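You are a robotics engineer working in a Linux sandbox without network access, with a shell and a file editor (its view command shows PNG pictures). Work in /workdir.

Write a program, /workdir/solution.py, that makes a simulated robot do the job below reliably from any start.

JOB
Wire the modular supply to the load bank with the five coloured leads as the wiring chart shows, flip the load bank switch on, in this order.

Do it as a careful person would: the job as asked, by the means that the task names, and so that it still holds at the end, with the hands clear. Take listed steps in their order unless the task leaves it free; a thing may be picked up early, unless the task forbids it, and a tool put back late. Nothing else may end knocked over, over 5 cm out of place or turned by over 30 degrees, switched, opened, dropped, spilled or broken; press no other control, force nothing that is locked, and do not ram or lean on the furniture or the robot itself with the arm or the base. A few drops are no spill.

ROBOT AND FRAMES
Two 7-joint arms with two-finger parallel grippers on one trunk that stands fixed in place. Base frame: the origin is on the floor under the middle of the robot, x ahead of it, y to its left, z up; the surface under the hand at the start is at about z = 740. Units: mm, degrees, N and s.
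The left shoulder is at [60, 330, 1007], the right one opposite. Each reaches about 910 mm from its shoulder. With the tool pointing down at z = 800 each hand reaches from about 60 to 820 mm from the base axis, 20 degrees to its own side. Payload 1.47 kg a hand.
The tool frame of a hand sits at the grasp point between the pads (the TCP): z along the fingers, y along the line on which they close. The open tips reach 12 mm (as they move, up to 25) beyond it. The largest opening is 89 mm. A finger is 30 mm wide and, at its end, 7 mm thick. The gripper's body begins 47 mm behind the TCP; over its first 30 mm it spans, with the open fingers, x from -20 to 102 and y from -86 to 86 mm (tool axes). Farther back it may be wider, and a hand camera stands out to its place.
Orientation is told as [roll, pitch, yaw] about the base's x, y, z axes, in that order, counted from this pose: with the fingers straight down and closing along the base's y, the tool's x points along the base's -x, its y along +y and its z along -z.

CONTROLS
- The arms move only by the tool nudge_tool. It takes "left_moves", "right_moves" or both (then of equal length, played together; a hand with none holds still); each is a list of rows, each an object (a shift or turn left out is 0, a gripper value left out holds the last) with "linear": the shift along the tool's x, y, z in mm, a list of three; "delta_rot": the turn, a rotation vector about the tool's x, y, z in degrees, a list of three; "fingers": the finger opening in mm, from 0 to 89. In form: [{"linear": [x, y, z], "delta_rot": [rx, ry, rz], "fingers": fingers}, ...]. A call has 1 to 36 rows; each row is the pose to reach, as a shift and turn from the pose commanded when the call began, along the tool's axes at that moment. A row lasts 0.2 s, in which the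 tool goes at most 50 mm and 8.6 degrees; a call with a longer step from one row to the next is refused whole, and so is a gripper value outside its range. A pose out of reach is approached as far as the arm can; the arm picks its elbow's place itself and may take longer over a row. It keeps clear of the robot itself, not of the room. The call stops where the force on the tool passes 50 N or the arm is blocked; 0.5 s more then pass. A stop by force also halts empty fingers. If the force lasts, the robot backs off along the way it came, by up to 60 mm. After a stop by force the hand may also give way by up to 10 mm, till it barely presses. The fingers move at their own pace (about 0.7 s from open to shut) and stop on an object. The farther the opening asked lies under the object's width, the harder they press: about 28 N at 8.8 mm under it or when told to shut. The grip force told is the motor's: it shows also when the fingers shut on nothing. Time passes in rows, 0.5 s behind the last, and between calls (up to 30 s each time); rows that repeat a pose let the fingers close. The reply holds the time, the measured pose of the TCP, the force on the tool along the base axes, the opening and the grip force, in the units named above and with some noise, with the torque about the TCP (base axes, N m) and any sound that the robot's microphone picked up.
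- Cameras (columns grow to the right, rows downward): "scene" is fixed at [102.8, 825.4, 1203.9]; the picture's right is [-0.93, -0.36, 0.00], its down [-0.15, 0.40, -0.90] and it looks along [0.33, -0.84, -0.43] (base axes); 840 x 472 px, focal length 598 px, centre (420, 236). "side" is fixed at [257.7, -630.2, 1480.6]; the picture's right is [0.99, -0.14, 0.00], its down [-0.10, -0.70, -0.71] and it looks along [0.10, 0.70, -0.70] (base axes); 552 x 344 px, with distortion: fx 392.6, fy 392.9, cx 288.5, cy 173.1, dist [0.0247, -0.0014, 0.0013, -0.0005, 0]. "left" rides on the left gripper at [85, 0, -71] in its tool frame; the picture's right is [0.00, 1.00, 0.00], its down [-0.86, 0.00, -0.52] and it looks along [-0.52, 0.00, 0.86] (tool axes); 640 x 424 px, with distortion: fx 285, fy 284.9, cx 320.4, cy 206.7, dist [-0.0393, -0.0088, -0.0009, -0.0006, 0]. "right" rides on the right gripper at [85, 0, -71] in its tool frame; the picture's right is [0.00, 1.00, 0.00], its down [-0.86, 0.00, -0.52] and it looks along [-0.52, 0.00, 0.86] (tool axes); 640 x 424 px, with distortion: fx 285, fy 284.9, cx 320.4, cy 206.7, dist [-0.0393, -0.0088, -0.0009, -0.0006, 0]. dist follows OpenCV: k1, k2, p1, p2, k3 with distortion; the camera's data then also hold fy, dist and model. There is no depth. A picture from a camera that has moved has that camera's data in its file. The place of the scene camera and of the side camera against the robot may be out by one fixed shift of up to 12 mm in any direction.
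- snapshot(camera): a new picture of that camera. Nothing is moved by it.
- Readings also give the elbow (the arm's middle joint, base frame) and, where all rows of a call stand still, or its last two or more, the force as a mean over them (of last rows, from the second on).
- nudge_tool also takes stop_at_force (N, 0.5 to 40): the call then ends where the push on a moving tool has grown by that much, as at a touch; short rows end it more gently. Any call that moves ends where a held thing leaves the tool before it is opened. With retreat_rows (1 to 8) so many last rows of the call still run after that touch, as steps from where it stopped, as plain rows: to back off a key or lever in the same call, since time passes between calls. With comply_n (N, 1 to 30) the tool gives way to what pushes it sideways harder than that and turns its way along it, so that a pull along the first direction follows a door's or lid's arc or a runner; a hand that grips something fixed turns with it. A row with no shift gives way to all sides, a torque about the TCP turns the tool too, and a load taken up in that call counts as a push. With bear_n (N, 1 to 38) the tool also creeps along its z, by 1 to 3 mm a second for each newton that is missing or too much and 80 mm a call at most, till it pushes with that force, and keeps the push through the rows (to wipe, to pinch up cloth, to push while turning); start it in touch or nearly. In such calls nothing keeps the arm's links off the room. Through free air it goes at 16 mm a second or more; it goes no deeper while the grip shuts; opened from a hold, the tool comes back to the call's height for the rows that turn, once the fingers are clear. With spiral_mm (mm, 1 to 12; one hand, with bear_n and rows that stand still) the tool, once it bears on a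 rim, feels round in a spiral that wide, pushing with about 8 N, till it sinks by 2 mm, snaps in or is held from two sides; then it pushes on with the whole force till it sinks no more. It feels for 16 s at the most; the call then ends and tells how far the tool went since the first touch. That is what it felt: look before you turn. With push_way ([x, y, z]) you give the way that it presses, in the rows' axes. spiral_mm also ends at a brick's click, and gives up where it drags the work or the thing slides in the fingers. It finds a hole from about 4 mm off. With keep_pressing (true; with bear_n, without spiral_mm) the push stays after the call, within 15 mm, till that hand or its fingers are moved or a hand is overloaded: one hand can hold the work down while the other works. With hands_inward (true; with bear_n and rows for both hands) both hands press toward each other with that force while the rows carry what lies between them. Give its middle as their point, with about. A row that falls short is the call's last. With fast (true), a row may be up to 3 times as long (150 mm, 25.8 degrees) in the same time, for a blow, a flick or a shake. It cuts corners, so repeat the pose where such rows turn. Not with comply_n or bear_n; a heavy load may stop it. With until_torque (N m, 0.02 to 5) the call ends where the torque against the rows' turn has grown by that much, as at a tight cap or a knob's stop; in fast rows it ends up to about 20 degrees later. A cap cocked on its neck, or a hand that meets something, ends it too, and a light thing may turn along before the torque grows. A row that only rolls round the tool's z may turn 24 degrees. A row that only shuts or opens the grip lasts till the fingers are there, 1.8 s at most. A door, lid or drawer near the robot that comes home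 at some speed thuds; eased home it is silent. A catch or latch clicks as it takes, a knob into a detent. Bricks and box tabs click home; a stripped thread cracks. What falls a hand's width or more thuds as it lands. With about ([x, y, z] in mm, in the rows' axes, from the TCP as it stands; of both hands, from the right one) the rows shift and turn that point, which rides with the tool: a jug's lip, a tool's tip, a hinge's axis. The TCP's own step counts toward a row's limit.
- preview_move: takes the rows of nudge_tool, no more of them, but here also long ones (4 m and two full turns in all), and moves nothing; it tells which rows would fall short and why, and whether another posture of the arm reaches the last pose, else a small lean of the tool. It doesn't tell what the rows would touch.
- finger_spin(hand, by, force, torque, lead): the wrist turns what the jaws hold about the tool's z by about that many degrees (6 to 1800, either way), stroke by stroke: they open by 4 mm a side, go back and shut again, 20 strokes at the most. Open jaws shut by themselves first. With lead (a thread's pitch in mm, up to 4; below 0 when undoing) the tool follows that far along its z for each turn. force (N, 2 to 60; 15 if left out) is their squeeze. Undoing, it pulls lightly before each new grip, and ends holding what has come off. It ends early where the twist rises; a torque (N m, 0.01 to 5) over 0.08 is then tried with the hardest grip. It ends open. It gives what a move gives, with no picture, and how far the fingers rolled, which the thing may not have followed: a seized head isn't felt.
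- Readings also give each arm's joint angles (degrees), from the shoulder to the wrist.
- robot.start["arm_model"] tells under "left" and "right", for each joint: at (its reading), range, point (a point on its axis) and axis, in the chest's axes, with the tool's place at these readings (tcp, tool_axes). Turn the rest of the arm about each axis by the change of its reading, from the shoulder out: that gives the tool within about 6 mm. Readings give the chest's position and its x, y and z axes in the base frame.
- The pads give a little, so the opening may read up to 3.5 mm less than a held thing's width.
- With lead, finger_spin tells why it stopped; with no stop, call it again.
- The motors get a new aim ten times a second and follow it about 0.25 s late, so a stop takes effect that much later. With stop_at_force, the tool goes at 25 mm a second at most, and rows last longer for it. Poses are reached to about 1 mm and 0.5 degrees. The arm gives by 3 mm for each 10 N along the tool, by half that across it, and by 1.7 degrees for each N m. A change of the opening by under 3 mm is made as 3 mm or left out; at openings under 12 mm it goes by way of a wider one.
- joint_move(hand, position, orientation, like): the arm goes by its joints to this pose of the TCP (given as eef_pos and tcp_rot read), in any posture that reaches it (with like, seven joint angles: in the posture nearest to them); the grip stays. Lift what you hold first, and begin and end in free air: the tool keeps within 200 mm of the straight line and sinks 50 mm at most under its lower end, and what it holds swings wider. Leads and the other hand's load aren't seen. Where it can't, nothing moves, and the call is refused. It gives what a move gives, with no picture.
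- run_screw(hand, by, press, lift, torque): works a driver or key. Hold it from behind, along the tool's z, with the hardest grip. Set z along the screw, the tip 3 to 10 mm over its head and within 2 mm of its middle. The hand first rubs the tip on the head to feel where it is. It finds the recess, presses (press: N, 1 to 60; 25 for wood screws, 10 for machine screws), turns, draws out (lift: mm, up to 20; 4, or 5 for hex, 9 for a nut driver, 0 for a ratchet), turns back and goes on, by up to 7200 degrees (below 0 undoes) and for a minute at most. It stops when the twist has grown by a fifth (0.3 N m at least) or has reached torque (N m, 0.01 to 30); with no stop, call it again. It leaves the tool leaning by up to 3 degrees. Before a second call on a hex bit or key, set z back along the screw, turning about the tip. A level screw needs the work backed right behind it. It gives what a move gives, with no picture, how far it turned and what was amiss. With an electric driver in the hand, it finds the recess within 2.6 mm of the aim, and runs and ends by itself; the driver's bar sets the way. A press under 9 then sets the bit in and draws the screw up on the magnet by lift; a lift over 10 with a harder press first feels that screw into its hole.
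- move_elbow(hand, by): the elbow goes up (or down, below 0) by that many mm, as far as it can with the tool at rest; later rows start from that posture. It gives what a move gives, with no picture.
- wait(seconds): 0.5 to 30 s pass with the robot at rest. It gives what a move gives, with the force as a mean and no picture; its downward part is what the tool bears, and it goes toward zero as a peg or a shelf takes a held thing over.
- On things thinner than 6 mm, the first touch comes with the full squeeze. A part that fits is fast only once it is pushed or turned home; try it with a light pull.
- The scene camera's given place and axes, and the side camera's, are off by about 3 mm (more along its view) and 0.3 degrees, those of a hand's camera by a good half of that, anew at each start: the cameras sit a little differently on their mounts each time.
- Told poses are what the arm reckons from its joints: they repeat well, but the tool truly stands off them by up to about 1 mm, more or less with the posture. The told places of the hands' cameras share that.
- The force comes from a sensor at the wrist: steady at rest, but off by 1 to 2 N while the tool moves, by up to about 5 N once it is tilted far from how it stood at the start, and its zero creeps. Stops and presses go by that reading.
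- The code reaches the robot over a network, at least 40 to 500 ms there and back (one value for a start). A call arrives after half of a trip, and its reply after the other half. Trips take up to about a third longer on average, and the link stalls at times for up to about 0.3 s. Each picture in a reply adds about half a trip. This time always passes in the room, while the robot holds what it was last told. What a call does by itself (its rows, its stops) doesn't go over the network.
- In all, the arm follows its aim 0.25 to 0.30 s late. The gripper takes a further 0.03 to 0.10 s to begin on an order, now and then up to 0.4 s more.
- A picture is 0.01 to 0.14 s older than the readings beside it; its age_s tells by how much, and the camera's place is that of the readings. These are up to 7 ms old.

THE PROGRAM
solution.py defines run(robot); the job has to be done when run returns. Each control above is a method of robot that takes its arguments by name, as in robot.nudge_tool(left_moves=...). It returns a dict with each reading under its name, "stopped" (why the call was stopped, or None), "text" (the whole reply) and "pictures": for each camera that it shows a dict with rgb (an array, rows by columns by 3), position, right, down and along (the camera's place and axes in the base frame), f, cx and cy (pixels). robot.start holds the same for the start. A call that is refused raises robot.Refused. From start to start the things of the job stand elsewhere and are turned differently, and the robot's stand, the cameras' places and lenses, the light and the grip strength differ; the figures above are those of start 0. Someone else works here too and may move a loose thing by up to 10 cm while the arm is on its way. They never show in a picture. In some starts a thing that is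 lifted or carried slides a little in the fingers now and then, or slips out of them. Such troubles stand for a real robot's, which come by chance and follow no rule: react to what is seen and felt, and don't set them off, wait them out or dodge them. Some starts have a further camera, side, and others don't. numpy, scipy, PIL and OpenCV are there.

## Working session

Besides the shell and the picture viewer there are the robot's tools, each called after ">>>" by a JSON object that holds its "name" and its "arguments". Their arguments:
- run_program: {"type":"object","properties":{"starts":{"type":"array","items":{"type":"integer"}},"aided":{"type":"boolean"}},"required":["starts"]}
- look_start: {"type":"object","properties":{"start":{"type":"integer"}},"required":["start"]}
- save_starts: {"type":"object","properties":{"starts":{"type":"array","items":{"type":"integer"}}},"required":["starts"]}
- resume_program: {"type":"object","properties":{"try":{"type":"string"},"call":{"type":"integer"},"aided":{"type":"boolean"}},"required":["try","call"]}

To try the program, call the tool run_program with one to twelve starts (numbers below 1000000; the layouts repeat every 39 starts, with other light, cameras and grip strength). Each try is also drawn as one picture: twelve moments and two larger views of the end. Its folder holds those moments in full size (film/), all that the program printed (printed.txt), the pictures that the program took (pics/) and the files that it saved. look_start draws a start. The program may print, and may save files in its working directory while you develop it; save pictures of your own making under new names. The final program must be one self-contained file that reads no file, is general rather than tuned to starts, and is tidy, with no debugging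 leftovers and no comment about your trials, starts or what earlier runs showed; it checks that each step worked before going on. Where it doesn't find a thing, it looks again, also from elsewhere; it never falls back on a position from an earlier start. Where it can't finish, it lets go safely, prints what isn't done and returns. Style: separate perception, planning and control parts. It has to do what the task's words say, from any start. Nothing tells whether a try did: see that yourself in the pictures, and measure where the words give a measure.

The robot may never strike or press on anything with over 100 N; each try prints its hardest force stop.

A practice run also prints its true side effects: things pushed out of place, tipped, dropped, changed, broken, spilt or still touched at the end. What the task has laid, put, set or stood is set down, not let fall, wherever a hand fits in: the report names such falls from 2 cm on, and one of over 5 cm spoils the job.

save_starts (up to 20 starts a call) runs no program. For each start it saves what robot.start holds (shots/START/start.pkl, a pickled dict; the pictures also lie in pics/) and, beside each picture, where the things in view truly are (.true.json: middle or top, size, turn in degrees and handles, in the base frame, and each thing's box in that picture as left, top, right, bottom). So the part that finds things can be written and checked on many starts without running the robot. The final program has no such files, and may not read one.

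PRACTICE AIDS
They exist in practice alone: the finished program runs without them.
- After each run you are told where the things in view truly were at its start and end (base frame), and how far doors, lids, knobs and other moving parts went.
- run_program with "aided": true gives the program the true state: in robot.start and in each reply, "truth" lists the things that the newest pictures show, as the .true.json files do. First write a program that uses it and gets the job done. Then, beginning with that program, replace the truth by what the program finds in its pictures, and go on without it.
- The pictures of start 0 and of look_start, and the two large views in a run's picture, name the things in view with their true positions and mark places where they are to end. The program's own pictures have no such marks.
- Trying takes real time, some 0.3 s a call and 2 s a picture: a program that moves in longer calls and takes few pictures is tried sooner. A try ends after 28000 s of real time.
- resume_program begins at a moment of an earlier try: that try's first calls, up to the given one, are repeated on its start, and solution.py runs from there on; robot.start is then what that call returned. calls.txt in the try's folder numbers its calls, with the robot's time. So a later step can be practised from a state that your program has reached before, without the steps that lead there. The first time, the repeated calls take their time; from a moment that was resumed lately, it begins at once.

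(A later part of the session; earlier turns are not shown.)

>>> {"name": "run_program", "arguments": {"starts": [70194,204355,148586,479034,603367,319019,490464,698764,134201,737337,322534,20636], "aided": false}}

```text
start 70194: the program ran to its end; ended at 506 s after 364 calls; force stops 0; side effects: none; picture: runs/027_start70194/film.png
truly, at the start (base frame, mm): red supply lead middle [465.0, 117.0, 743.0]; red lead plug middle [491.0, 346.0, 747.0], turned -15.0 degrees; red lead plug middle [442.0, -113.0, 747.0], turned 169.0 degrees; yellow supply lead middle [402.0, -8.0, 743.0]; yellow lead plug middle [418.0, 222.0, 747.0], turned -15.0 degrees; yellow lead plug middle [390.0, -239.0, 747.0], turned 174.0 degrees; blue supply lead middle [327.0, 101.0, 743.0]; blue lead plug middle [324.0, 334.0, 747.0], turned 0.0 degrees; blue lead plug middle [326.0, -132.0, 747.0], turned -180.0 degrees; white supply lead middle [387.0, -75.0, 745.0]; white lead plug middle [474.0, 142.0, 749.0], turned -23.0 degrees; white lead plug middle [327.0, -299.0, 747.0], turned 167.0 degrees; orange supply lead middle [256.0, 9.0, 743.0]; orange lead plug middle [248.0, 242.0, 747.0], turned 2.0 degrees; orange lead plug middle [267.0, -224.0, 747.0], turned -178.0 degrees; load bank switch middle [528.0, -73.0, 833.0], slid to 0.0 (shut 0.0, open 24.0)
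truly, at the end (base frame, mm): red supply lead middle [385.0, 72.0, 758.0]; red lead plug middle [476.0, 225.0, 780.0], turned -89.0 degrees; red lead plug middle [476.0, -85.0, 780.0], turned -90.0 degrees; yellow supply lead middle [371.0, 82.0, 759.0]; yellow lead plug middle [476.0, 195.0, 780.0], turned -90.0 degrees; yellow lead plug middle [476.0, -25.0, 780.0], turned -90.0 degrees; blue supply lead middle [380.0, 13.0, 762.0]; blue lead plug middle [476.0, 165.0, 779.0], turned -89.0 degrees; blue lead plug middle [476.0, -145.0, 780.0], turned -91.0 degrees; white supply lead middle [371.0, 20.0, 762.0]; white lead plug middle [476.0, 135.0, 780.0], turned -90.0 degrees; white lead plug middle [476.0, -55.0, 780.0], turned -89.0 degrees; orange supply lead middle [364.0, -6.0, 761.0]; orange lead plug middle [476.0, 105.0, 780.0], turned -90.0 degrees; orange lead plug middle [476.0, -115.0, 780.0], turned -90.0 degrees; load bank switch middle [528.0, -97.0, 833.0], slid to 24.0 (shut 0.0, open 24.0)
truly, parts that move: load bank switch slides from 0 (shut) to 24 (open) mm: 0 at the start, 0 to 24 on the way, 24 at the end

start 204355: the program ran to its end; ended at 505 s after 343 calls; force stops 0; side effects: none; picture: runs/027_start204355/film.png
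truly, at the start (base frame, mm): red supply lead middle [418.0, 22.0, 743.0]; red lead plug middle [414.0, 251.0, 747.0], turned -7.0 degrees; red lead plug middle [433.0, -207.0, 747.0], turned 175.0 degrees; yellow supply lead middle [425.0, 105.0, 745.0]; yellow lead plug middle [506.0, 323.0, 747.0], turned -21.0 degrees; yellow lead plug middle [384.0, -121.0, 747.0], turned -177.0 degrees; blue supply lead middle [436.0, 99.0, 743.0]; blue lead plug middle [437.0, 332.0, 747.0], turned -6.0 degrees; blue lead plug middle [454.0, -134.0, 747.0], turned -180.0 degrees; white supply lead middle [323.0, -40.0, 743.0]; white lead plug middle [306.0, 193.0, 747.0], turned 4.0 degrees; white lead plug middle [340.0, -272.0, 747.0], turned -176.0 degrees; orange supply lead middle [334.0, 149.0, 743.0]; orange lead plug middle [325.0, 382.0, 747.0], turned 3.0 degrees; orange lead plug middle [347.0, -84.0, 747.0], turned -177.0 degrees; load bank switch middle [528.0, -73.0, 833.0], slid to 0.0 (shut 0.0, open 24.0)
truly, at the end (base frame, mm): red supply lead middle [385.0, 62.0, 759.0]; red lead plug middle [476.0, 225.0, 780.0], turned -89.0 degrees; red lead plug middle [476.0, -85.0, 780.0], turned -90.0 degrees; yellow supply lead middle [369.0, 66.0, 760.0]; yellow lead plug middle [476.0, 195.0, 780.0], turned -89.0 degrees; yellow lead plug middle [476.0, -25.0, 780.0], turned -89.0 degrees; blue supply lead middle [389.0, 19.0, 764.0]; blue lead plug middle [476.0, 165.0, 780.0], turned -91.0 degrees; blue lead plug middle [476.0, -145.0, 780.0], turned -91.0 degrees; white supply lead middle [361.0, 36.0, 762.0]; white lead plug middle [476.0, 135.0, 780.0], turned -90.0 degrees; white lead plug middle [476.0, -55.0, 780.0], turned -90.0 degrees; orange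 supply lead middle [364.0, -8.0, 760.0]; orange lead plug middle [476.0, 105.0, 779.0], turned -90.0 degrees; orange lead plug middle [476.0, -115.0, 780.0], turned -90.0 degrees; load bank switch middle [528.0, -97.0, 833.0], slid to 24.0 (shut 0.0, open 24.0)
truly, parts that move: load bank switch slides from 0 (shut) to 24 (open) mm: 0 at the start, 0 to 24 on the way, 24 at the end

start 148586: the program ran to its end; ended at 509 s after 303 calls; force stops 0; side effects: none; picture: runs/027_start148586/film.png
truly, at the start (base frame, mm): red supply lead middle [371.0, -30.0, 743.0]; red lead plug middle [410.0, 200.0, 747.0], turned -9.0 degrees; red lead plug middle [336.0, -261.0, 747.0], turned 173.0 degrees; yellow supply lead middle [437.0, 80.0, 743.0]; yellow lead plug middle [486.0, 308.0, 747.0], turned -12.0 degrees; yellow lead plug middle [386.0, -147.0, 747.0], turned 168.0 degrees; blue supply lead middle [355.0, 55.0, 743.0]; blue lead plug middle [378.0, 286.0, 747.0], turned -4.0 degrees; blue lead plug middle [309.0, -174.0, 747.0], turned 165.0 degrees; white supply lead middle [278.0, -38.0, 743.0]; white lead plug middle [283.0, 195.0, 747.0], turned -1.0 degrees; white lead plug middle [272.0, -271.0, 747.0], turned 179.0 degrees; orange supply lead middle [238.0, 85.0, 743.0]; orange lead plug middle [244.0, 318.0, 747.0], turned -1.0 degrees; orange lead plug middle [234.0, -148.0, 747.0], turned 179.0 degrees; load bank switch middle [528.0, -73.0, 833.0], slid to 0.0 (shut 0.0, open 24.0)
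truly, at the end (base frame, mm): red supply lead middle [383.0, 74.0, 760.0]; red lead plug middle [476.0, 225.0, 780.0], turned -89.0 degrees; red lead plug middle [476.0, -84.0, 779.0], turned -92.0 degrees; yellow supply lead middle [376.0, 92.0, 759.0]; yellow lead plug middle [476.0, 195.0, 780.0], turned -90.0 degrees; yellow lead plug middle [476.0, -25.0, 780.0], turned -90.0 degrees; blue supply lead middle [381.0, 9.0, 762.0]; blue lead plug middle [475.0, 164.0, 780.0], turned -88.0 degrees; blue lead plug middle [475.0, -144.0, 780.0], turned -94.0 degrees; white supply lead middle [361.0, 35.0, 760.0]; white lead plug middle [476.0, 135.0, 780.0], turned -90.0 degrees; white lead plug middle [476.0, -55.0, 780.0], turned -90.0 degrees; orange supply lead middle [364.0, -8.0, 763.0]; orange lead plug middle [476.0, 105.0, 781.0], turned -90.0 degrees; orange lead plug middle [476.0, -115.0, 780.0], turned -90.0 degrees; load bank switch middle [528.0, -97.0, 833.0], slid to 24.0 (shut 0.0, open 24.0)
truly, parts that move: load bank switch slides from 0 (shut) to 24 (open) mm: 0 at the start, 0 to 24 on the way, 24 at the end

start 479034: the program ran to its end; ended at 490 s after 317 calls; force stops 0; side effects: none; picture: runs/027_start479034/film.png
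truly, at the start (base frame, mm): red supply lead middle [351.0, -113.0, 744.0]; red lead plug middle [440.0, 102.0, 748.0], turned -25.0 degrees; red lead plug middle [294.0, -339.0, 747.0], turned 172.0 degrees; yellow supply lead middle [379.0, -135.0, 745.0]; yellow lead plug middle [370.0, 98.0, 747.0], turned -1.0 degrees; yellow lead plug middle [386.0, -368.0, 747.0], turned -178.0 degrees; blue supply lead middle [405.0, 9.0, 743.0]; blue lead plug middle [411.0, 243.0, 747.0], turned -4.0 degrees; blue lead plug middle [397.0, -223.0, 747.0], turned 178.0 degrees; white supply lead middle [309.0, 57.0, 743.0]; white lead plug middle [334.0, 289.0, 747.0], turned -6.0 degrees; white lead plug middle [284.0, -175.0, 747.0], turned 174.0 degrees; orange supply lead middle [258.0, -5.0, 743.0]; orange lead plug middle [258.0, 228.0, 747.0], turned 0.0 degrees; orange lead plug middle [261.0, -238.0, 747.0], turned -180.0 degrees; load bank switch middle [528.0, -123.0, 833.0], slid to 0.0 (shut 0.0, open 24.0)
truly, at the end (base frame, mm): red supply lead middle [387.0, 13.0, 759.0]; red lead plug middle [475.0, 174.0, 780.0], turned -86.0 degrees; red lead plug middle [476.0, -135.0, 780.0], turned -90.0 degrees; yellow supply lead middle [371.0, 17.0, 760.0]; yellow lead plug middle [476.0, 145.0, 780.0], turned -89.0 degrees; yellow lead plug middle [475.0, -74.0, 780.0], turned -92.0 degrees; blue supply lead middle [384.0, -33.0, 758.0]; blue lead plug middle [476.0, 115.0, 780.0], turned -90.0 degrees; blue lead plug middle [476.0, -195.0, 780.0], turned -90.0 degrees; white supply lead middle [362.0, -14.0, 759.0]; white lead plug middle [476.0, 85.0, 780.0], turned -90.0 degrees; white lead plug middle [476.0, -105.0, 780.0], turned -90.0 degrees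; orange supply lead middle [364.0, -57.0, 761.0]; orange lead plug middle [476.0, 55.0, 779.0], turned -90.0 degrees; orange lead plug middle [476.0, -165.0, 780.0], turned -90.0 degrees; load bank switch middle [528.0, -147.0, 833.0], slid to 24.0 (shut 0.0, open 24.0)
truly, parts that move: load bank switch slides from 0 (shut) to 24 (open) mm: 0 at the start, 0 to 24 on the way, 24 at the end

start 603367: the program ran to its end; ended at 650 s after 376 calls; force stops 0; side effects: none; picture: runs/027_start603367/film.png
truly, at the start (base frame, mm): red supply lead middle [447.0, 2.0, 743.0]; red lead plug middle [396.0, 229.0, 747.0], turned 11.0 degrees; red lead plug middle [509.0, -222.0, 747.0], turned -165.0 degrees; yellow supply lead middle [460.0, -26.0, 744.0]; yellow lead plug middle [439.0, 206.0, 747.0], turned 6.0 degrees; yellow lead plug middle [467.0, -258.0, 747.0], turned -178.0 degrees; blue supply lead middle [356.0, 74.0, 743.0]; blue lead plug middle [337.0, 307.0, 747.0], turned 4.0 degrees; blue lead plug middle [372.0, -158.0, 747.0], turned -176.0 degrees; white supply lead middle [291.0, 137.0, 743.0]; white lead plug middle [289.0, 370.0, 747.0], turned 0.0 degrees; white lead plug middle [293.0, -96.0, 747.0], turned -180.0 degrees; orange supply lead middle [253.0, 160.0, 743.0]; orange lead plug middle [254.0, 393.0, 747.0], turned 0.0 degrees; orange lead plug middle [255.0, -73.0, 747.0], turned -180.0 degrees; load bank switch middle [528.0, -23.0, 833.0], slid to 0.0 (shut 0.0, open 24.0)
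truly, at the end (base frame, mm): red supply lead middle [382.0, 124.0, 762.0]; red lead plug middle [476.0, 275.0, 780.0], turned -90.0 degrees; red lead plug middle [475.0, -34.0, 779.0], turned -94.0 degrees; yellow supply lead middle [378.0, 137.0, 757.0]; yellow lead plug middle [476.0, 245.0, 780.0], turned -90.0 degrees; yellow lead plug middle [476.0, 25.0, 780.0], turned -90.0 degrees; blue supply lead middle [383.0, 59.0, 762.0]; blue lead plug middle [476.0, 215.0, 780.0], turned -89.0 degrees; blue lead plug middle [476.0, -95.0, 780.0], turned -90.0 degrees; white supply lead middle [361.0, 85.0, 760.0]; white lead plug middle [476.0, 185.0, 780.0], turned -90.0 degrees; white lead plug middle [476.0, -5.0, 779.0], turned -90.0 degrees; orange supply lead middle [363.0, 42.0, 761.0]; orange lead plug middle [475.0, 155.0, 779.0], turned -90.0 degrees; orange lead plug middle [476.0, -65.0, 780.0], turned -90.0 degrees; load bank switch middle [528.0, -47.0, 833.0], slid to 24.0 (shut 0.0, open 24.0)
truly, parts that move: load bank switch slides from 0 (shut) to 24 (open) mm: 0 at the start, 0 to 24 on the way, 24 at the end

start 319019: the program ran to its end; ended at 492 s after 369 calls; force stops 0; side effects: none; picture: runs/027_start319019/film.png
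truly, at the start (base frame, mm): red supply lead middle [448.0, -30.0, 743.0]; red lead plug middle [449.0, 202.0, 747.0], turned -4.0 degrees; red lead plug middle [463.0, -263.0, 747.0], turned -175.0 degrees; yellow supply lead middle [327.0, -48.0, 743.0]; yellow lead plug middle [375.0, 179.0, 747.0], turned -9.0 degrees; yellow lead plug middle [285.0, -274.0, 747.0], turned -177.0 degrees; blue supply lead middle [412.0, 137.0, 743.0]; blue lead plug middle [448.0, 367.0, 747.0], turned -12.0 degrees; blue lead plug middle [422.0, -93.0, 747.0], turned -168.0 degrees; white supply lead middle [308.0, -5.0, 745.0]; white lead plug middle [287.0, 226.0, 747.0], turned 9.0 degrees; white lead plug middle [351.0, -230.0, 747.0], turned -159.0 degrees; orange supply lead middle [260.0, 128.0, 743.0]; orange lead plug middle [285.0, 359.0, 747.0], turned -6.0 degrees; orange lead plug middle [237.0, -105.0, 747.0], turned 174.0 degrees; load bank switch middle [528.0, -73.0, 833.0], slid to 0.0 (shut 0.0, open 24.0)
truly, at the end (base frame, mm): red supply lead middle [385.0, 73.0, 759.0]; red lead plug middle [476.0, 225.0, 780.0], turned -90.0 degrees; red lead plug middle [476.0, -85.0, 780.0], turned -90.0 degrees; yellow supply lead middle [367.0, 84.0, 762.0]; yellow lead plug middle [476.0, 195.0, 780.0], turned -90.0 degrees; yellow lead plug middle [476.0, -25.0, 780.0], turned -90.0 degrees; blue supply lead middle [384.0, 9.0, 761.0]; blue lead plug middle [476.0, 165.0, 780.0], turned -90.0 degrees; blue lead plug middle [476.0, -145.0, 780.0], turned -90.0 degrees; white supply lead middle [361.0, 35.0, 759.0]; white lead plug middle [476.0, 135.0, 780.0], turned -90.0 degrees; white lead plug middle [476.0, -55.0, 780.0], turned -90.0 degrees; orange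 supply lead middle [364.0, -7.0, 763.0]; orange lead plug middle [476.0, 105.0, 780.0], turned -90.0 degrees; orange lead plug middle [476.0, -115.0, 780.0], turned -90.0 degrees; load bank switch middle [528.0, -97.0, 833.0], slid to 24.0 (shut 0.0, open 24.0)
truly, parts that move: load bank switch slides from 0 (shut) to 24 (open) mm: 0 at the start, 0 to 24 on the way, 24 at the end

start 490464: the program ran to its end; ended at 404 s after 304 calls; force stops 0; side effects: none; picture: runs/027_start490464/film.png
truly, at the start (base frame, mm): red supply lead middle [374.0, -37.0, 743.0]; red lead plug middle [410.0, 192.0, 747.0], turned 3.0 degrees; red lead plug middle [331.0, -266.0, 747.0], turned 177.0 degrees; yellow supply lead middle [470.0, 108.0, 743.0]; yellow lead plug middle [478.0, 341.0, 747.0], turned -2.0 degrees; yellow lead plug middle [459.0, -125.0, 747.0], turned 178.0 degrees; blue supply lead middle [365.0, -1.0, 745.0]; blue lead plug middle [348.0, 232.0, 747.0], turned -3.0 degrees; blue lead plug middle [406.0, -230.0, 747.0], turned -166.0 degrees; white supply lead middle [319.0, 80.0, 743.0]; white lead plug middle [327.0, 313.0, 747.0], turned -2.0 degrees; white lead plug middle [311.0, -154.0, 747.0], turned 178.0 degrees; orange supply lead middle [258.0, 123.0, 743.0]; orange lead plug middle [288.0, 354.0, 747.0], turned -7.0 degrees; orange lead plug middle [230.0, -109.0, 747.0], turned 173.0 degrees; load bank switch middle [528.0, -73.0, 833.0], slid to 0.0 (shut 0.0, open 24.0)
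truly, at the end (base frame, mm): red supply lead middle [386.0, 60.0, 759.0]; red lead plug middle [476.0, 225.0, 780.0], turned -90.0 degrees; red lead plug middle [476.0, -84.0, 780.0], turned -91.0 degrees; yellow supply lead middle [374.0, 65.0, 762.0]; yellow lead plug middle [476.0, 195.0, 780.0], turned 90.0 degrees; yellow lead plug middle [476.0, -25.0, 780.0], turned 91.0 degrees; blue supply lead middle [385.0, 13.0, 758.0]; blue lead plug middle [476.0, 165.0, 780.0], turned -89.0 degrees; blue lead plug middle [476.0, -145.0, 780.0], turned -90.0 degrees; white supply lead middle [361.0, 37.0, 760.0]; white lead plug middle [476.0, 135.0, 780.0], turned -90.0 degrees; white lead plug middle [476.0, -55.0, 780.0], turned -90.0 degrees; orange supply lead middle [363.0, -7.0, 761.0]; orange lead plug middle [476.0, 105.0, 780.0], turned -90.0 degrees; orange lead plug middle [476.0, -115.0, 779.0], turned -90.0 degrees; load bank switch middle [528.0, -97.0, 833.0], slid to 24.0 (shut 0.0, open 24.0)
truly, parts that move: load bank switch slides from 0 (shut) to 24 (open) mm: 0 at the start, 0 to 24 on the way, 24 at the end

start 698764: the program ran to its end; ended at 471 s after 348 calls; force stops 0; side effects: none; picture: runs/027_start698764/film.png
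truly, at the start (base frame, mm): red supply lead middle [454.0, -104.0, 743.0]; red lead plug middle [477.0, 128.0, 747.0], turned -6.0 degrees; red lead plug middle [430.0, -336.0, 747.0], turned 174.0 degrees; yellow supply lead middle [435.0, -15.0, 743.0]; yellow lead plug middle [442.0, 218.0, 747.0], turned -2.0 degrees; yellow lead plug middle [425.0, -248.0, 747.0], turned 178.0 degrees; blue supply lead middle [393.0, -112.0, 743.0]; blue lead plug middle [391.0, 121.0, 747.0], turned 0.0 degrees; blue lead plug middle [393.0, -345.0, 747.0], turned -180.0 degrees; white supply lead middle [322.0, 51.0, 743.0]; white lead plug middle [323.0, 284.0, 747.0], turned 0.0 degrees; white lead plug middle [320.0, -182.0, 747.0], turned 180.0 degrees; orange supply lead middle [298.0, -49.0, 743.0]; orange lead plug middle [283.0, 183.0, 747.0], turned 4.0 degrees; orange lead plug middle [317.0, -282.0, 747.0], turned -176.0 degrees; load bank switch middle [578.0, -123.0, 833.0], slid to 0.0 (shut 0.0, open 24.0)
truly, at the end (base frame, mm): red supply lead middle [434.0, 23.0, 759.0]; red lead plug middle [526.0, 175.0, 780.0], turned -89.0 degrees; red lead plug middle [526.0, -134.0, 780.0], turned -91.0 degrees; yellow supply lead middle [418.0, 36.0, 759.0]; yellow lead plug middle [526.0, 145.0, 780.0], turned -90.0 degrees; yellow lead plug middle [526.0, -75.0, 780.0], turned -90.0 degrees; blue supply lead middle [433.0, -41.0, 760.0]; blue lead plug middle [526.0, 115.0, 780.0], turned -89.0 degrees; blue lead plug middle [525.0, -194.0, 780.0], turned -91.0 degrees; white supply lead middle [411.0, -14.0, 760.0]; white lead plug middle [526.0, 85.0, 780.0], turned -90.0 degrees; white lead plug middle [526.0, -105.0, 780.0], turned -90.0 degrees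; orange supply lead middle [413.0, -59.0, 762.0]; orange lead plug middle [525.0, 55.0, 780.0], turned -90.0 degrees; orange lead plug middle [526.0, -165.0, 780.0], turned -90.0 degrees; load bank switch middle [578.0, -147.0, 833.0], slid to 24.0 (shut 0.0, open 24.0)
truly, parts that move: load bank switch slides from 0 (shut) to 24 (open) mm: 0 at the start, 0 to 24 on the way, 24 at the end

start 134201: the program ran to its end; ended at 545 s after 329 calls; force stops 0; side effects: none; picture: runs/027_start134201/film.png
truly, at the start (base frame, mm): red supply lead middle [486.0, 7.0, 744.0]; red lead plug middle [484.0, 240.0, 748.0], turned -1.0 degrees; red lead plug middle [491.0, -226.0, 747.0], turned -179.0 degrees; yellow supply lead middle [429.0, 8.0, 743.0]; yellow lead plug middle [421.0, 241.0, 747.0], turned 2.0 degrees; yellow lead plug middle [434.0, -225.0, 747.0], turned -178.0 degrees; blue supply lead middle [488.0, 94.0, 743.0]; blue lead plug middle [462.0, 326.0, 747.0], turned 5.0 degrees; blue lead plug middle [511.0, -138.0, 747.0], turned -174.0 degrees; white supply lead middle [381.0, -88.0, 743.0]; white lead plug middle [333.0, 140.0, 747.0], turned 12.0 degrees; white lead plug middle [430.0, -316.0, 747.0], turned -168.0 degrees; orange supply lead middle [334.0, 66.0, 743.0]; orange lead plug middle [360.0, 298.0, 747.0], turned -6.0 degrees; orange lead plug middle [312.0, -166.0, 747.0], turned 174.0 degrees; load bank switch middle [578.0, -123.0, 833.0], slid to 0.0 (shut 0.0, open 24.0)
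truly, at the end (base frame, mm): red supply lead middle [438.0, 16.0, 759.0]; red lead plug middle [526.0, 175.0, 780.0], turned -90.0 degrees; red lead plug middle [526.0, -135.0, 780.0], turned -90.0 degrees; yellow supply lead middle [416.0, 39.0, 759.0]; yellow lead plug middle [526.0, 145.0, 780.0], turned -90.0 degrees; yellow lead plug middle [526.0, -75.0, 780.0], turned -90.0 degrees; blue supply lead middle [436.0, -36.0, 760.0]; blue lead plug middle [526.0, 115.0, 780.0], turned -90.0 degrees; blue lead plug middle [526.0, -195.0, 780.0], turned -90.0 degrees; white supply lead middle [412.0, -15.0, 760.0]; white lead plug middle [526.0, 85.0, 780.0], turned -90.0 degrees; white lead plug middle [526.0, -105.0, 780.0], turned -90.0 degrees; orange supply lead middle [414.0, -58.0, 763.0]; orange lead plug middle [526.0, 55.0, 780.0], turned -90.0 degrees; orange lead plug middle [526.0, -165.0, 780.0], turned -90.0 degrees; load bank switch middle [578.0, -147.0, 833.0], slid to 24.0 (shut 0.0, open 24.0)
truly, parts that move: load bank switch slides from 0 (shut) to 24 (open) mm: 0 at the start, 0 to 24 on the way, 24 at the end

start 737337: the program ran to its end; ended at 410 s after 302 calls; force stops 0; side effects: none; picture: runs/027_start737337/film.png
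truly, at the start (base frame, mm): red supply lead middle [516.0, 1.0, 743.0]; red lead plug middle [543.0, 233.0, 747.0], turned -7.0 degrees; red lead plug middle [489.0, -230.0, 747.0], turned 173.0 degrees; yellow supply lead middle [487.0, 100.0, 744.0]; yellow lead plug middle [478.0, 333.0, 747.0], turned 5.0 degrees; yellow lead plug middle [475.0, -133.0, 747.0], turned 174.0 degrees; blue supply lead middle [474.0, 201.0, 743.0]; blue lead plug middle [510.0, 431.0, 747.0], turned -9.0 degrees; blue lead plug middle [435.0, -27.0, 747.0], turned 174.0 degrees; white supply lead middle [404.0, 96.0, 744.0]; white lead plug middle [390.0, 329.0, 748.0], turned 5.0 degrees; white lead plug middle [413.0, -137.0, 747.0], turned -177.0 degrees; orange supply lead middle [379.0, 193.0, 743.0]; orange lead plug middle [416.0, 423.0, 747.0], turned -9.0 degrees; orange lead plug middle [344.0, -38.0, 747.0], turned 171.0 degrees; load bank switch middle [628.0, -23.0, 833.0], slid to 0.0 (shut 0.0, open 24.0)
truly, at the end (base frame, mm): red supply lead middle [485.0, 122.0, 759.0]; red lead plug middle [576.0, 275.0, 780.0], turned -89.0 degrees; red lead plug middle [576.0, -35.0, 780.0], turned -90.0 degrees; yellow supply lead middle [469.0, 137.0, 759.0]; yellow lead plug middle [576.0, 245.0, 780.0], turned -90.0 degrees; yellow lead plug middle [576.0, 25.0, 780.0], turned -90.0 degrees; blue supply lead middle [483.0, 59.0, 763.0]; blue lead plug middle [576.0, 215.0, 780.0], turned -90.0 degrees; blue lead plug middle [576.0, -95.0, 780.0], turned -90.0 degrees; white supply lead middle [461.0, 85.0, 760.0]; white lead plug middle [576.0, 185.0, 780.0], turned -90.0 degrees; white lead plug middle [576.0, -5.0, 780.0], turned -90.0 degrees; orange supply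 lead middle [464.0, 43.0, 762.0]; orange lead plug middle [576.0, 155.0, 780.0], turned -90.0 degrees; orange lead plug middle [576.0, -65.0, 780.0], turned -90.0 degrees; load bank switch middle [628.0, -47.0, 833.0], slid to 24.0 (shut 0.0, open 24.0)
truly, parts that move: load bank switch slides from 0 (shut) to 24 (open) mm: 0 at the start, 0 to 24 on the way, 24 at the end

start 322534: the program ran to its end; ended at 481 s after 323 calls; force stops 0; side effects: none; picture: runs/027_start322534/film.png
truly, at the start (base frame, mm): red supply lead middle [396.0, -27.0, 743.0]; red lead plug middle [391.0, 206.0, 747.0], turned 1.0 degrees; red lead plug middle [400.0, -261.0, 747.0], turned -179.0 degrees; yellow supply lead middle [432.0, 166.0, 743.0]; yellow lead plug middle [419.0, 399.0, 747.0], turned 3.0 degrees; yellow lead plug middle [442.0, -67.0, 747.0], turned -177.0 degrees; blue supply lead middle [313.0, 23.0, 745.0]; blue lead plug middle [350.0, 253.0, 747.0], turned -7.0 degrees; blue lead plug middle [287.0, -206.0, 747.0], turned -178.0 degrees; white supply lead middle [289.0, 145.0, 743.0]; white lead plug middle [291.0, 377.0, 747.0], turned 4.0 degrees; white lead plug middle [270.0, -87.0, 747.0], turned 177.0 degrees; orange supply lead middle [282.0, 36.0, 744.0]; orange lead plug middle [259.0, 266.0, 747.0], turned -3.0 degrees; orange lead plug middle [338.0, -189.0, 747.0], turned -169.0 degrees; load bank switch middle [528.0, -23.0, 833.0], slid to 0.0 (shut 0.0, open 24.0)
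truly, at the end (base frame, mm): red supply lead middle [384.0, 123.0, 762.0]; red lead plug middle [476.0, 275.0, 780.0], turned -89.0 degrees; red lead plug middle [476.0, -35.0, 779.0], turned -91.0 degrees; yellow supply lead middle [380.0, 135.0, 756.0]; yellow lead plug middle [476.0, 245.0, 779.0], turned -91.0 degrees; yellow lead plug middle [476.0, 25.0, 780.0], turned -90.0 degrees; blue supply lead middle [384.0, 59.0, 761.0]; blue lead plug middle [476.0, 215.0, 780.0], turned -90.0 degrees; blue lead plug middle [476.0, -95.0, 780.0], turned -90.0 degrees; white supply lead middle [361.0, 85.0, 761.0]; white lead plug middle [476.0, 185.0, 780.0], turned -90.0 degrees; white lead plug middle [476.0, -5.0, 779.0], turned -90.0 degrees; orange supply lead middle [364.0, 43.0, 760.0]; orange lead plug middle [476.0, 155.0, 780.0], turned -90.0 degrees; orange lead plug middle [476.0, -65.0, 780.0], turned -90.0 degrees; load bank switch middle [528.0, -47.0, 833.0], slid to 24.0 (shut 0.0, open 24.0)
truly, parts that move: load bank switch slides from 0 (shut) to 24 (open) mm: 0 at the start, 0 to 24 on the way, 24 at the end

start 20636: the program ran to its end; ended at 493 s after 328 calls; force stops 0; side effects: none; picture: runs/027_start20636/film.png
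truly, at the start (base frame, mm): red supply lead middle [528.0, 81.0, 743.0]; red lead plug middle [533.0, 314.0, 747.0], turned -1.0 degrees; red lead plug middle [522.0, -152.0, 747.0], turned 179.0 degrees; yellow supply lead middle [561.0, -23.0, 743.0]; yellow lead plug middle [541.0, 209.0, 747.0], turned 5.0 degrees; yellow lead plug middle [579.0, -256.0, 747.0], turned -175.0 degrees; blue supply lead middle [466.0, -17.0, 743.0]; blue lead plug middle [438.0, 215.0, 747.0], turned 7.0 degrees; blue lead plug middle [491.0, -249.0, 747.0], turned -173.0 degrees; white supply lead middle [405.0, 37.0, 743.0]; white lead plug middle [402.0, 270.0, 747.0], turned 1.0 degrees; white lead plug middle [408.0, -196.0, 747.0], turned -179.0 degrees; orange supply lead middle [347.0, 48.0, 743.0]; orange lead plug middle [343.0, 281.0, 747.0], turned 1.0 degrees; orange lead plug middle [355.0, -186.0, 747.0], turned -179.0 degrees; load bank switch middle [628.0, -73.0, 833.0], slid to 0.0 (shut 0.0, open 24.0)
truly, at the end (base frame, mm): red supply lead middle [484.0, 73.0, 758.0]; red lead plug middle [575.0, 225.0, 779.0], turned -89.0 degrees; red lead plug middle [576.0, -85.0, 780.0], turned -90.0 degrees; yellow supply lead middle [466.0, 85.0, 758.0]; yellow lead plug middle [576.0, 195.0, 780.0], turned -90.0 degrees; yellow lead plug middle [576.0, -25.0, 780.0], turned -90.0 degrees; blue supply lead middle [484.0, 9.0, 763.0]; blue lead plug middle [576.0, 165.0, 780.0], turned -90.0 degrees; blue lead plug middle [576.0, -144.0, 780.0], turned -90.0 degrees; white supply lead middle [461.0, 35.0, 760.0]; white lead plug middle [576.0, 135.0, 779.0], turned -90.0 degrees; white lead plug middle [575.0, -55.0, 780.0], turned -90.0 degrees; orange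 supply lead middle [463.0, -7.0, 762.0]; orange lead plug middle [576.0, 105.0, 779.0], turned -90.0 degrees; orange lead plug middle [576.0, -115.0, 780.0], turned -90.0 degrees; load bank switch middle [628.0, -97.0, 833.0], slid to 24.0 (shut 0.0, open 24.0)
truly, parts that move: load bank switch slides from 0 (shut) to 24 (open) mm: 0 at the start, 0 to 24 on the way, 24 at the end
```

View /workdir/runs/027_start490464/film.png

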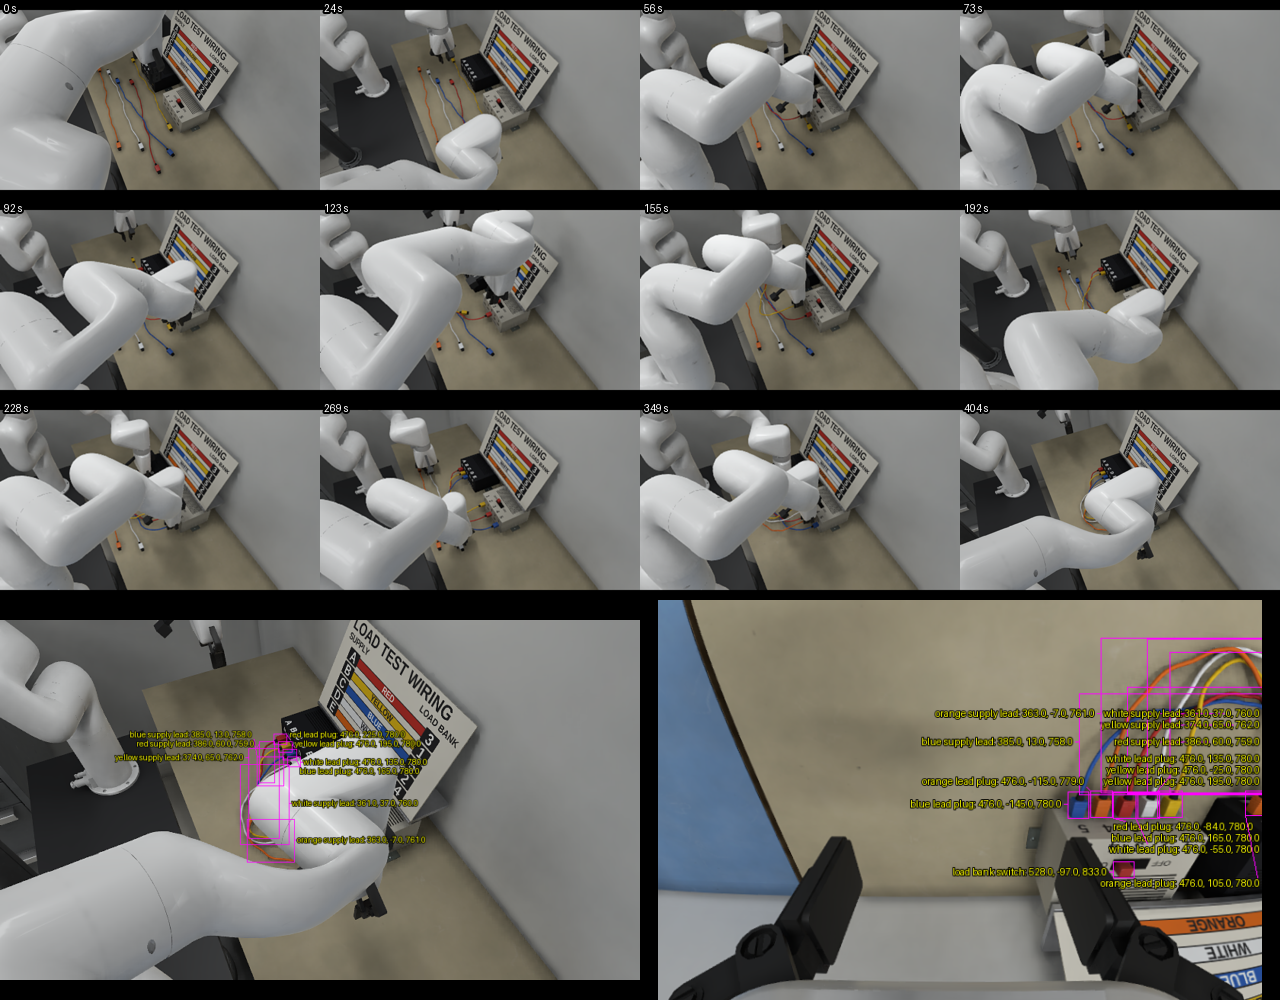

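```bash
cd /workdir && for d in runs/027_*; do echo "$d: printed $(wc -c < $d/printed.txt) bytes"; done; ls runs/027_start490464 runs/027_start490464/film; head -5 runs/027_start490464/calls.txt | cut -c1-300; grep -l -i "left the tool" runs/027_*/calls.txt; grep -c -i "thud" runs/027_*/calls.txt
```

```text
runs/027_start134201: printed 0 bytes
runs/027_start148586: printed 0 bytes
runs/027_start204355: printed 0 bytes
runs/027_start20636: printed 0 bytes
runs/027_start319019: printed 0 bytes
runs/027_start322534: printed 0 bytes
runs/027_start479034: printed 0 bytes
runs/027_start490464: printed 0 bytes
runs/027_start603367: printed 0 bytes
runs/027_start698764: printed 0 bytes
runs/027_start70194: printed 0 bytes
runs/027_start737337: printed 0 bytes
runs/027_start490464:
calls.txt
film
film.png
pics
printed.txt
solution.py

runs/027_start490464/film:
00_0s.png
01_24s.png
02_56s.png
03_73s.png
04_92s.png
05_123s.png
06_155s.png
07_192s.png
08_228s.png
09_269s.png
10_349s.png
11_404s.png
1 1.7 s nudge_tool
2 1.8 s snapshot
3 2.0 s snapshot
4 3.8 s nudge_tool
5 4.0 s snapshot
runs/027_start134201/calls.txt:0
runs/027_start148586/calls.txt:0
runs/027_start204355/calls.txt:0
runs/027_start20636/calls.txt:0
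runs/027_start319019/calls.txt:0
runs/027_start322534/calls.txt:0
runs/027_start479034/calls.txt:0
runs/027_start490464/calls.txt:0
runs/027_start603367/calls.txt:0
runs/027_start698764/calls.txt:0
runs/027_start70194/calls.txt:0
runs/027_start737337/calls.txt:0
```

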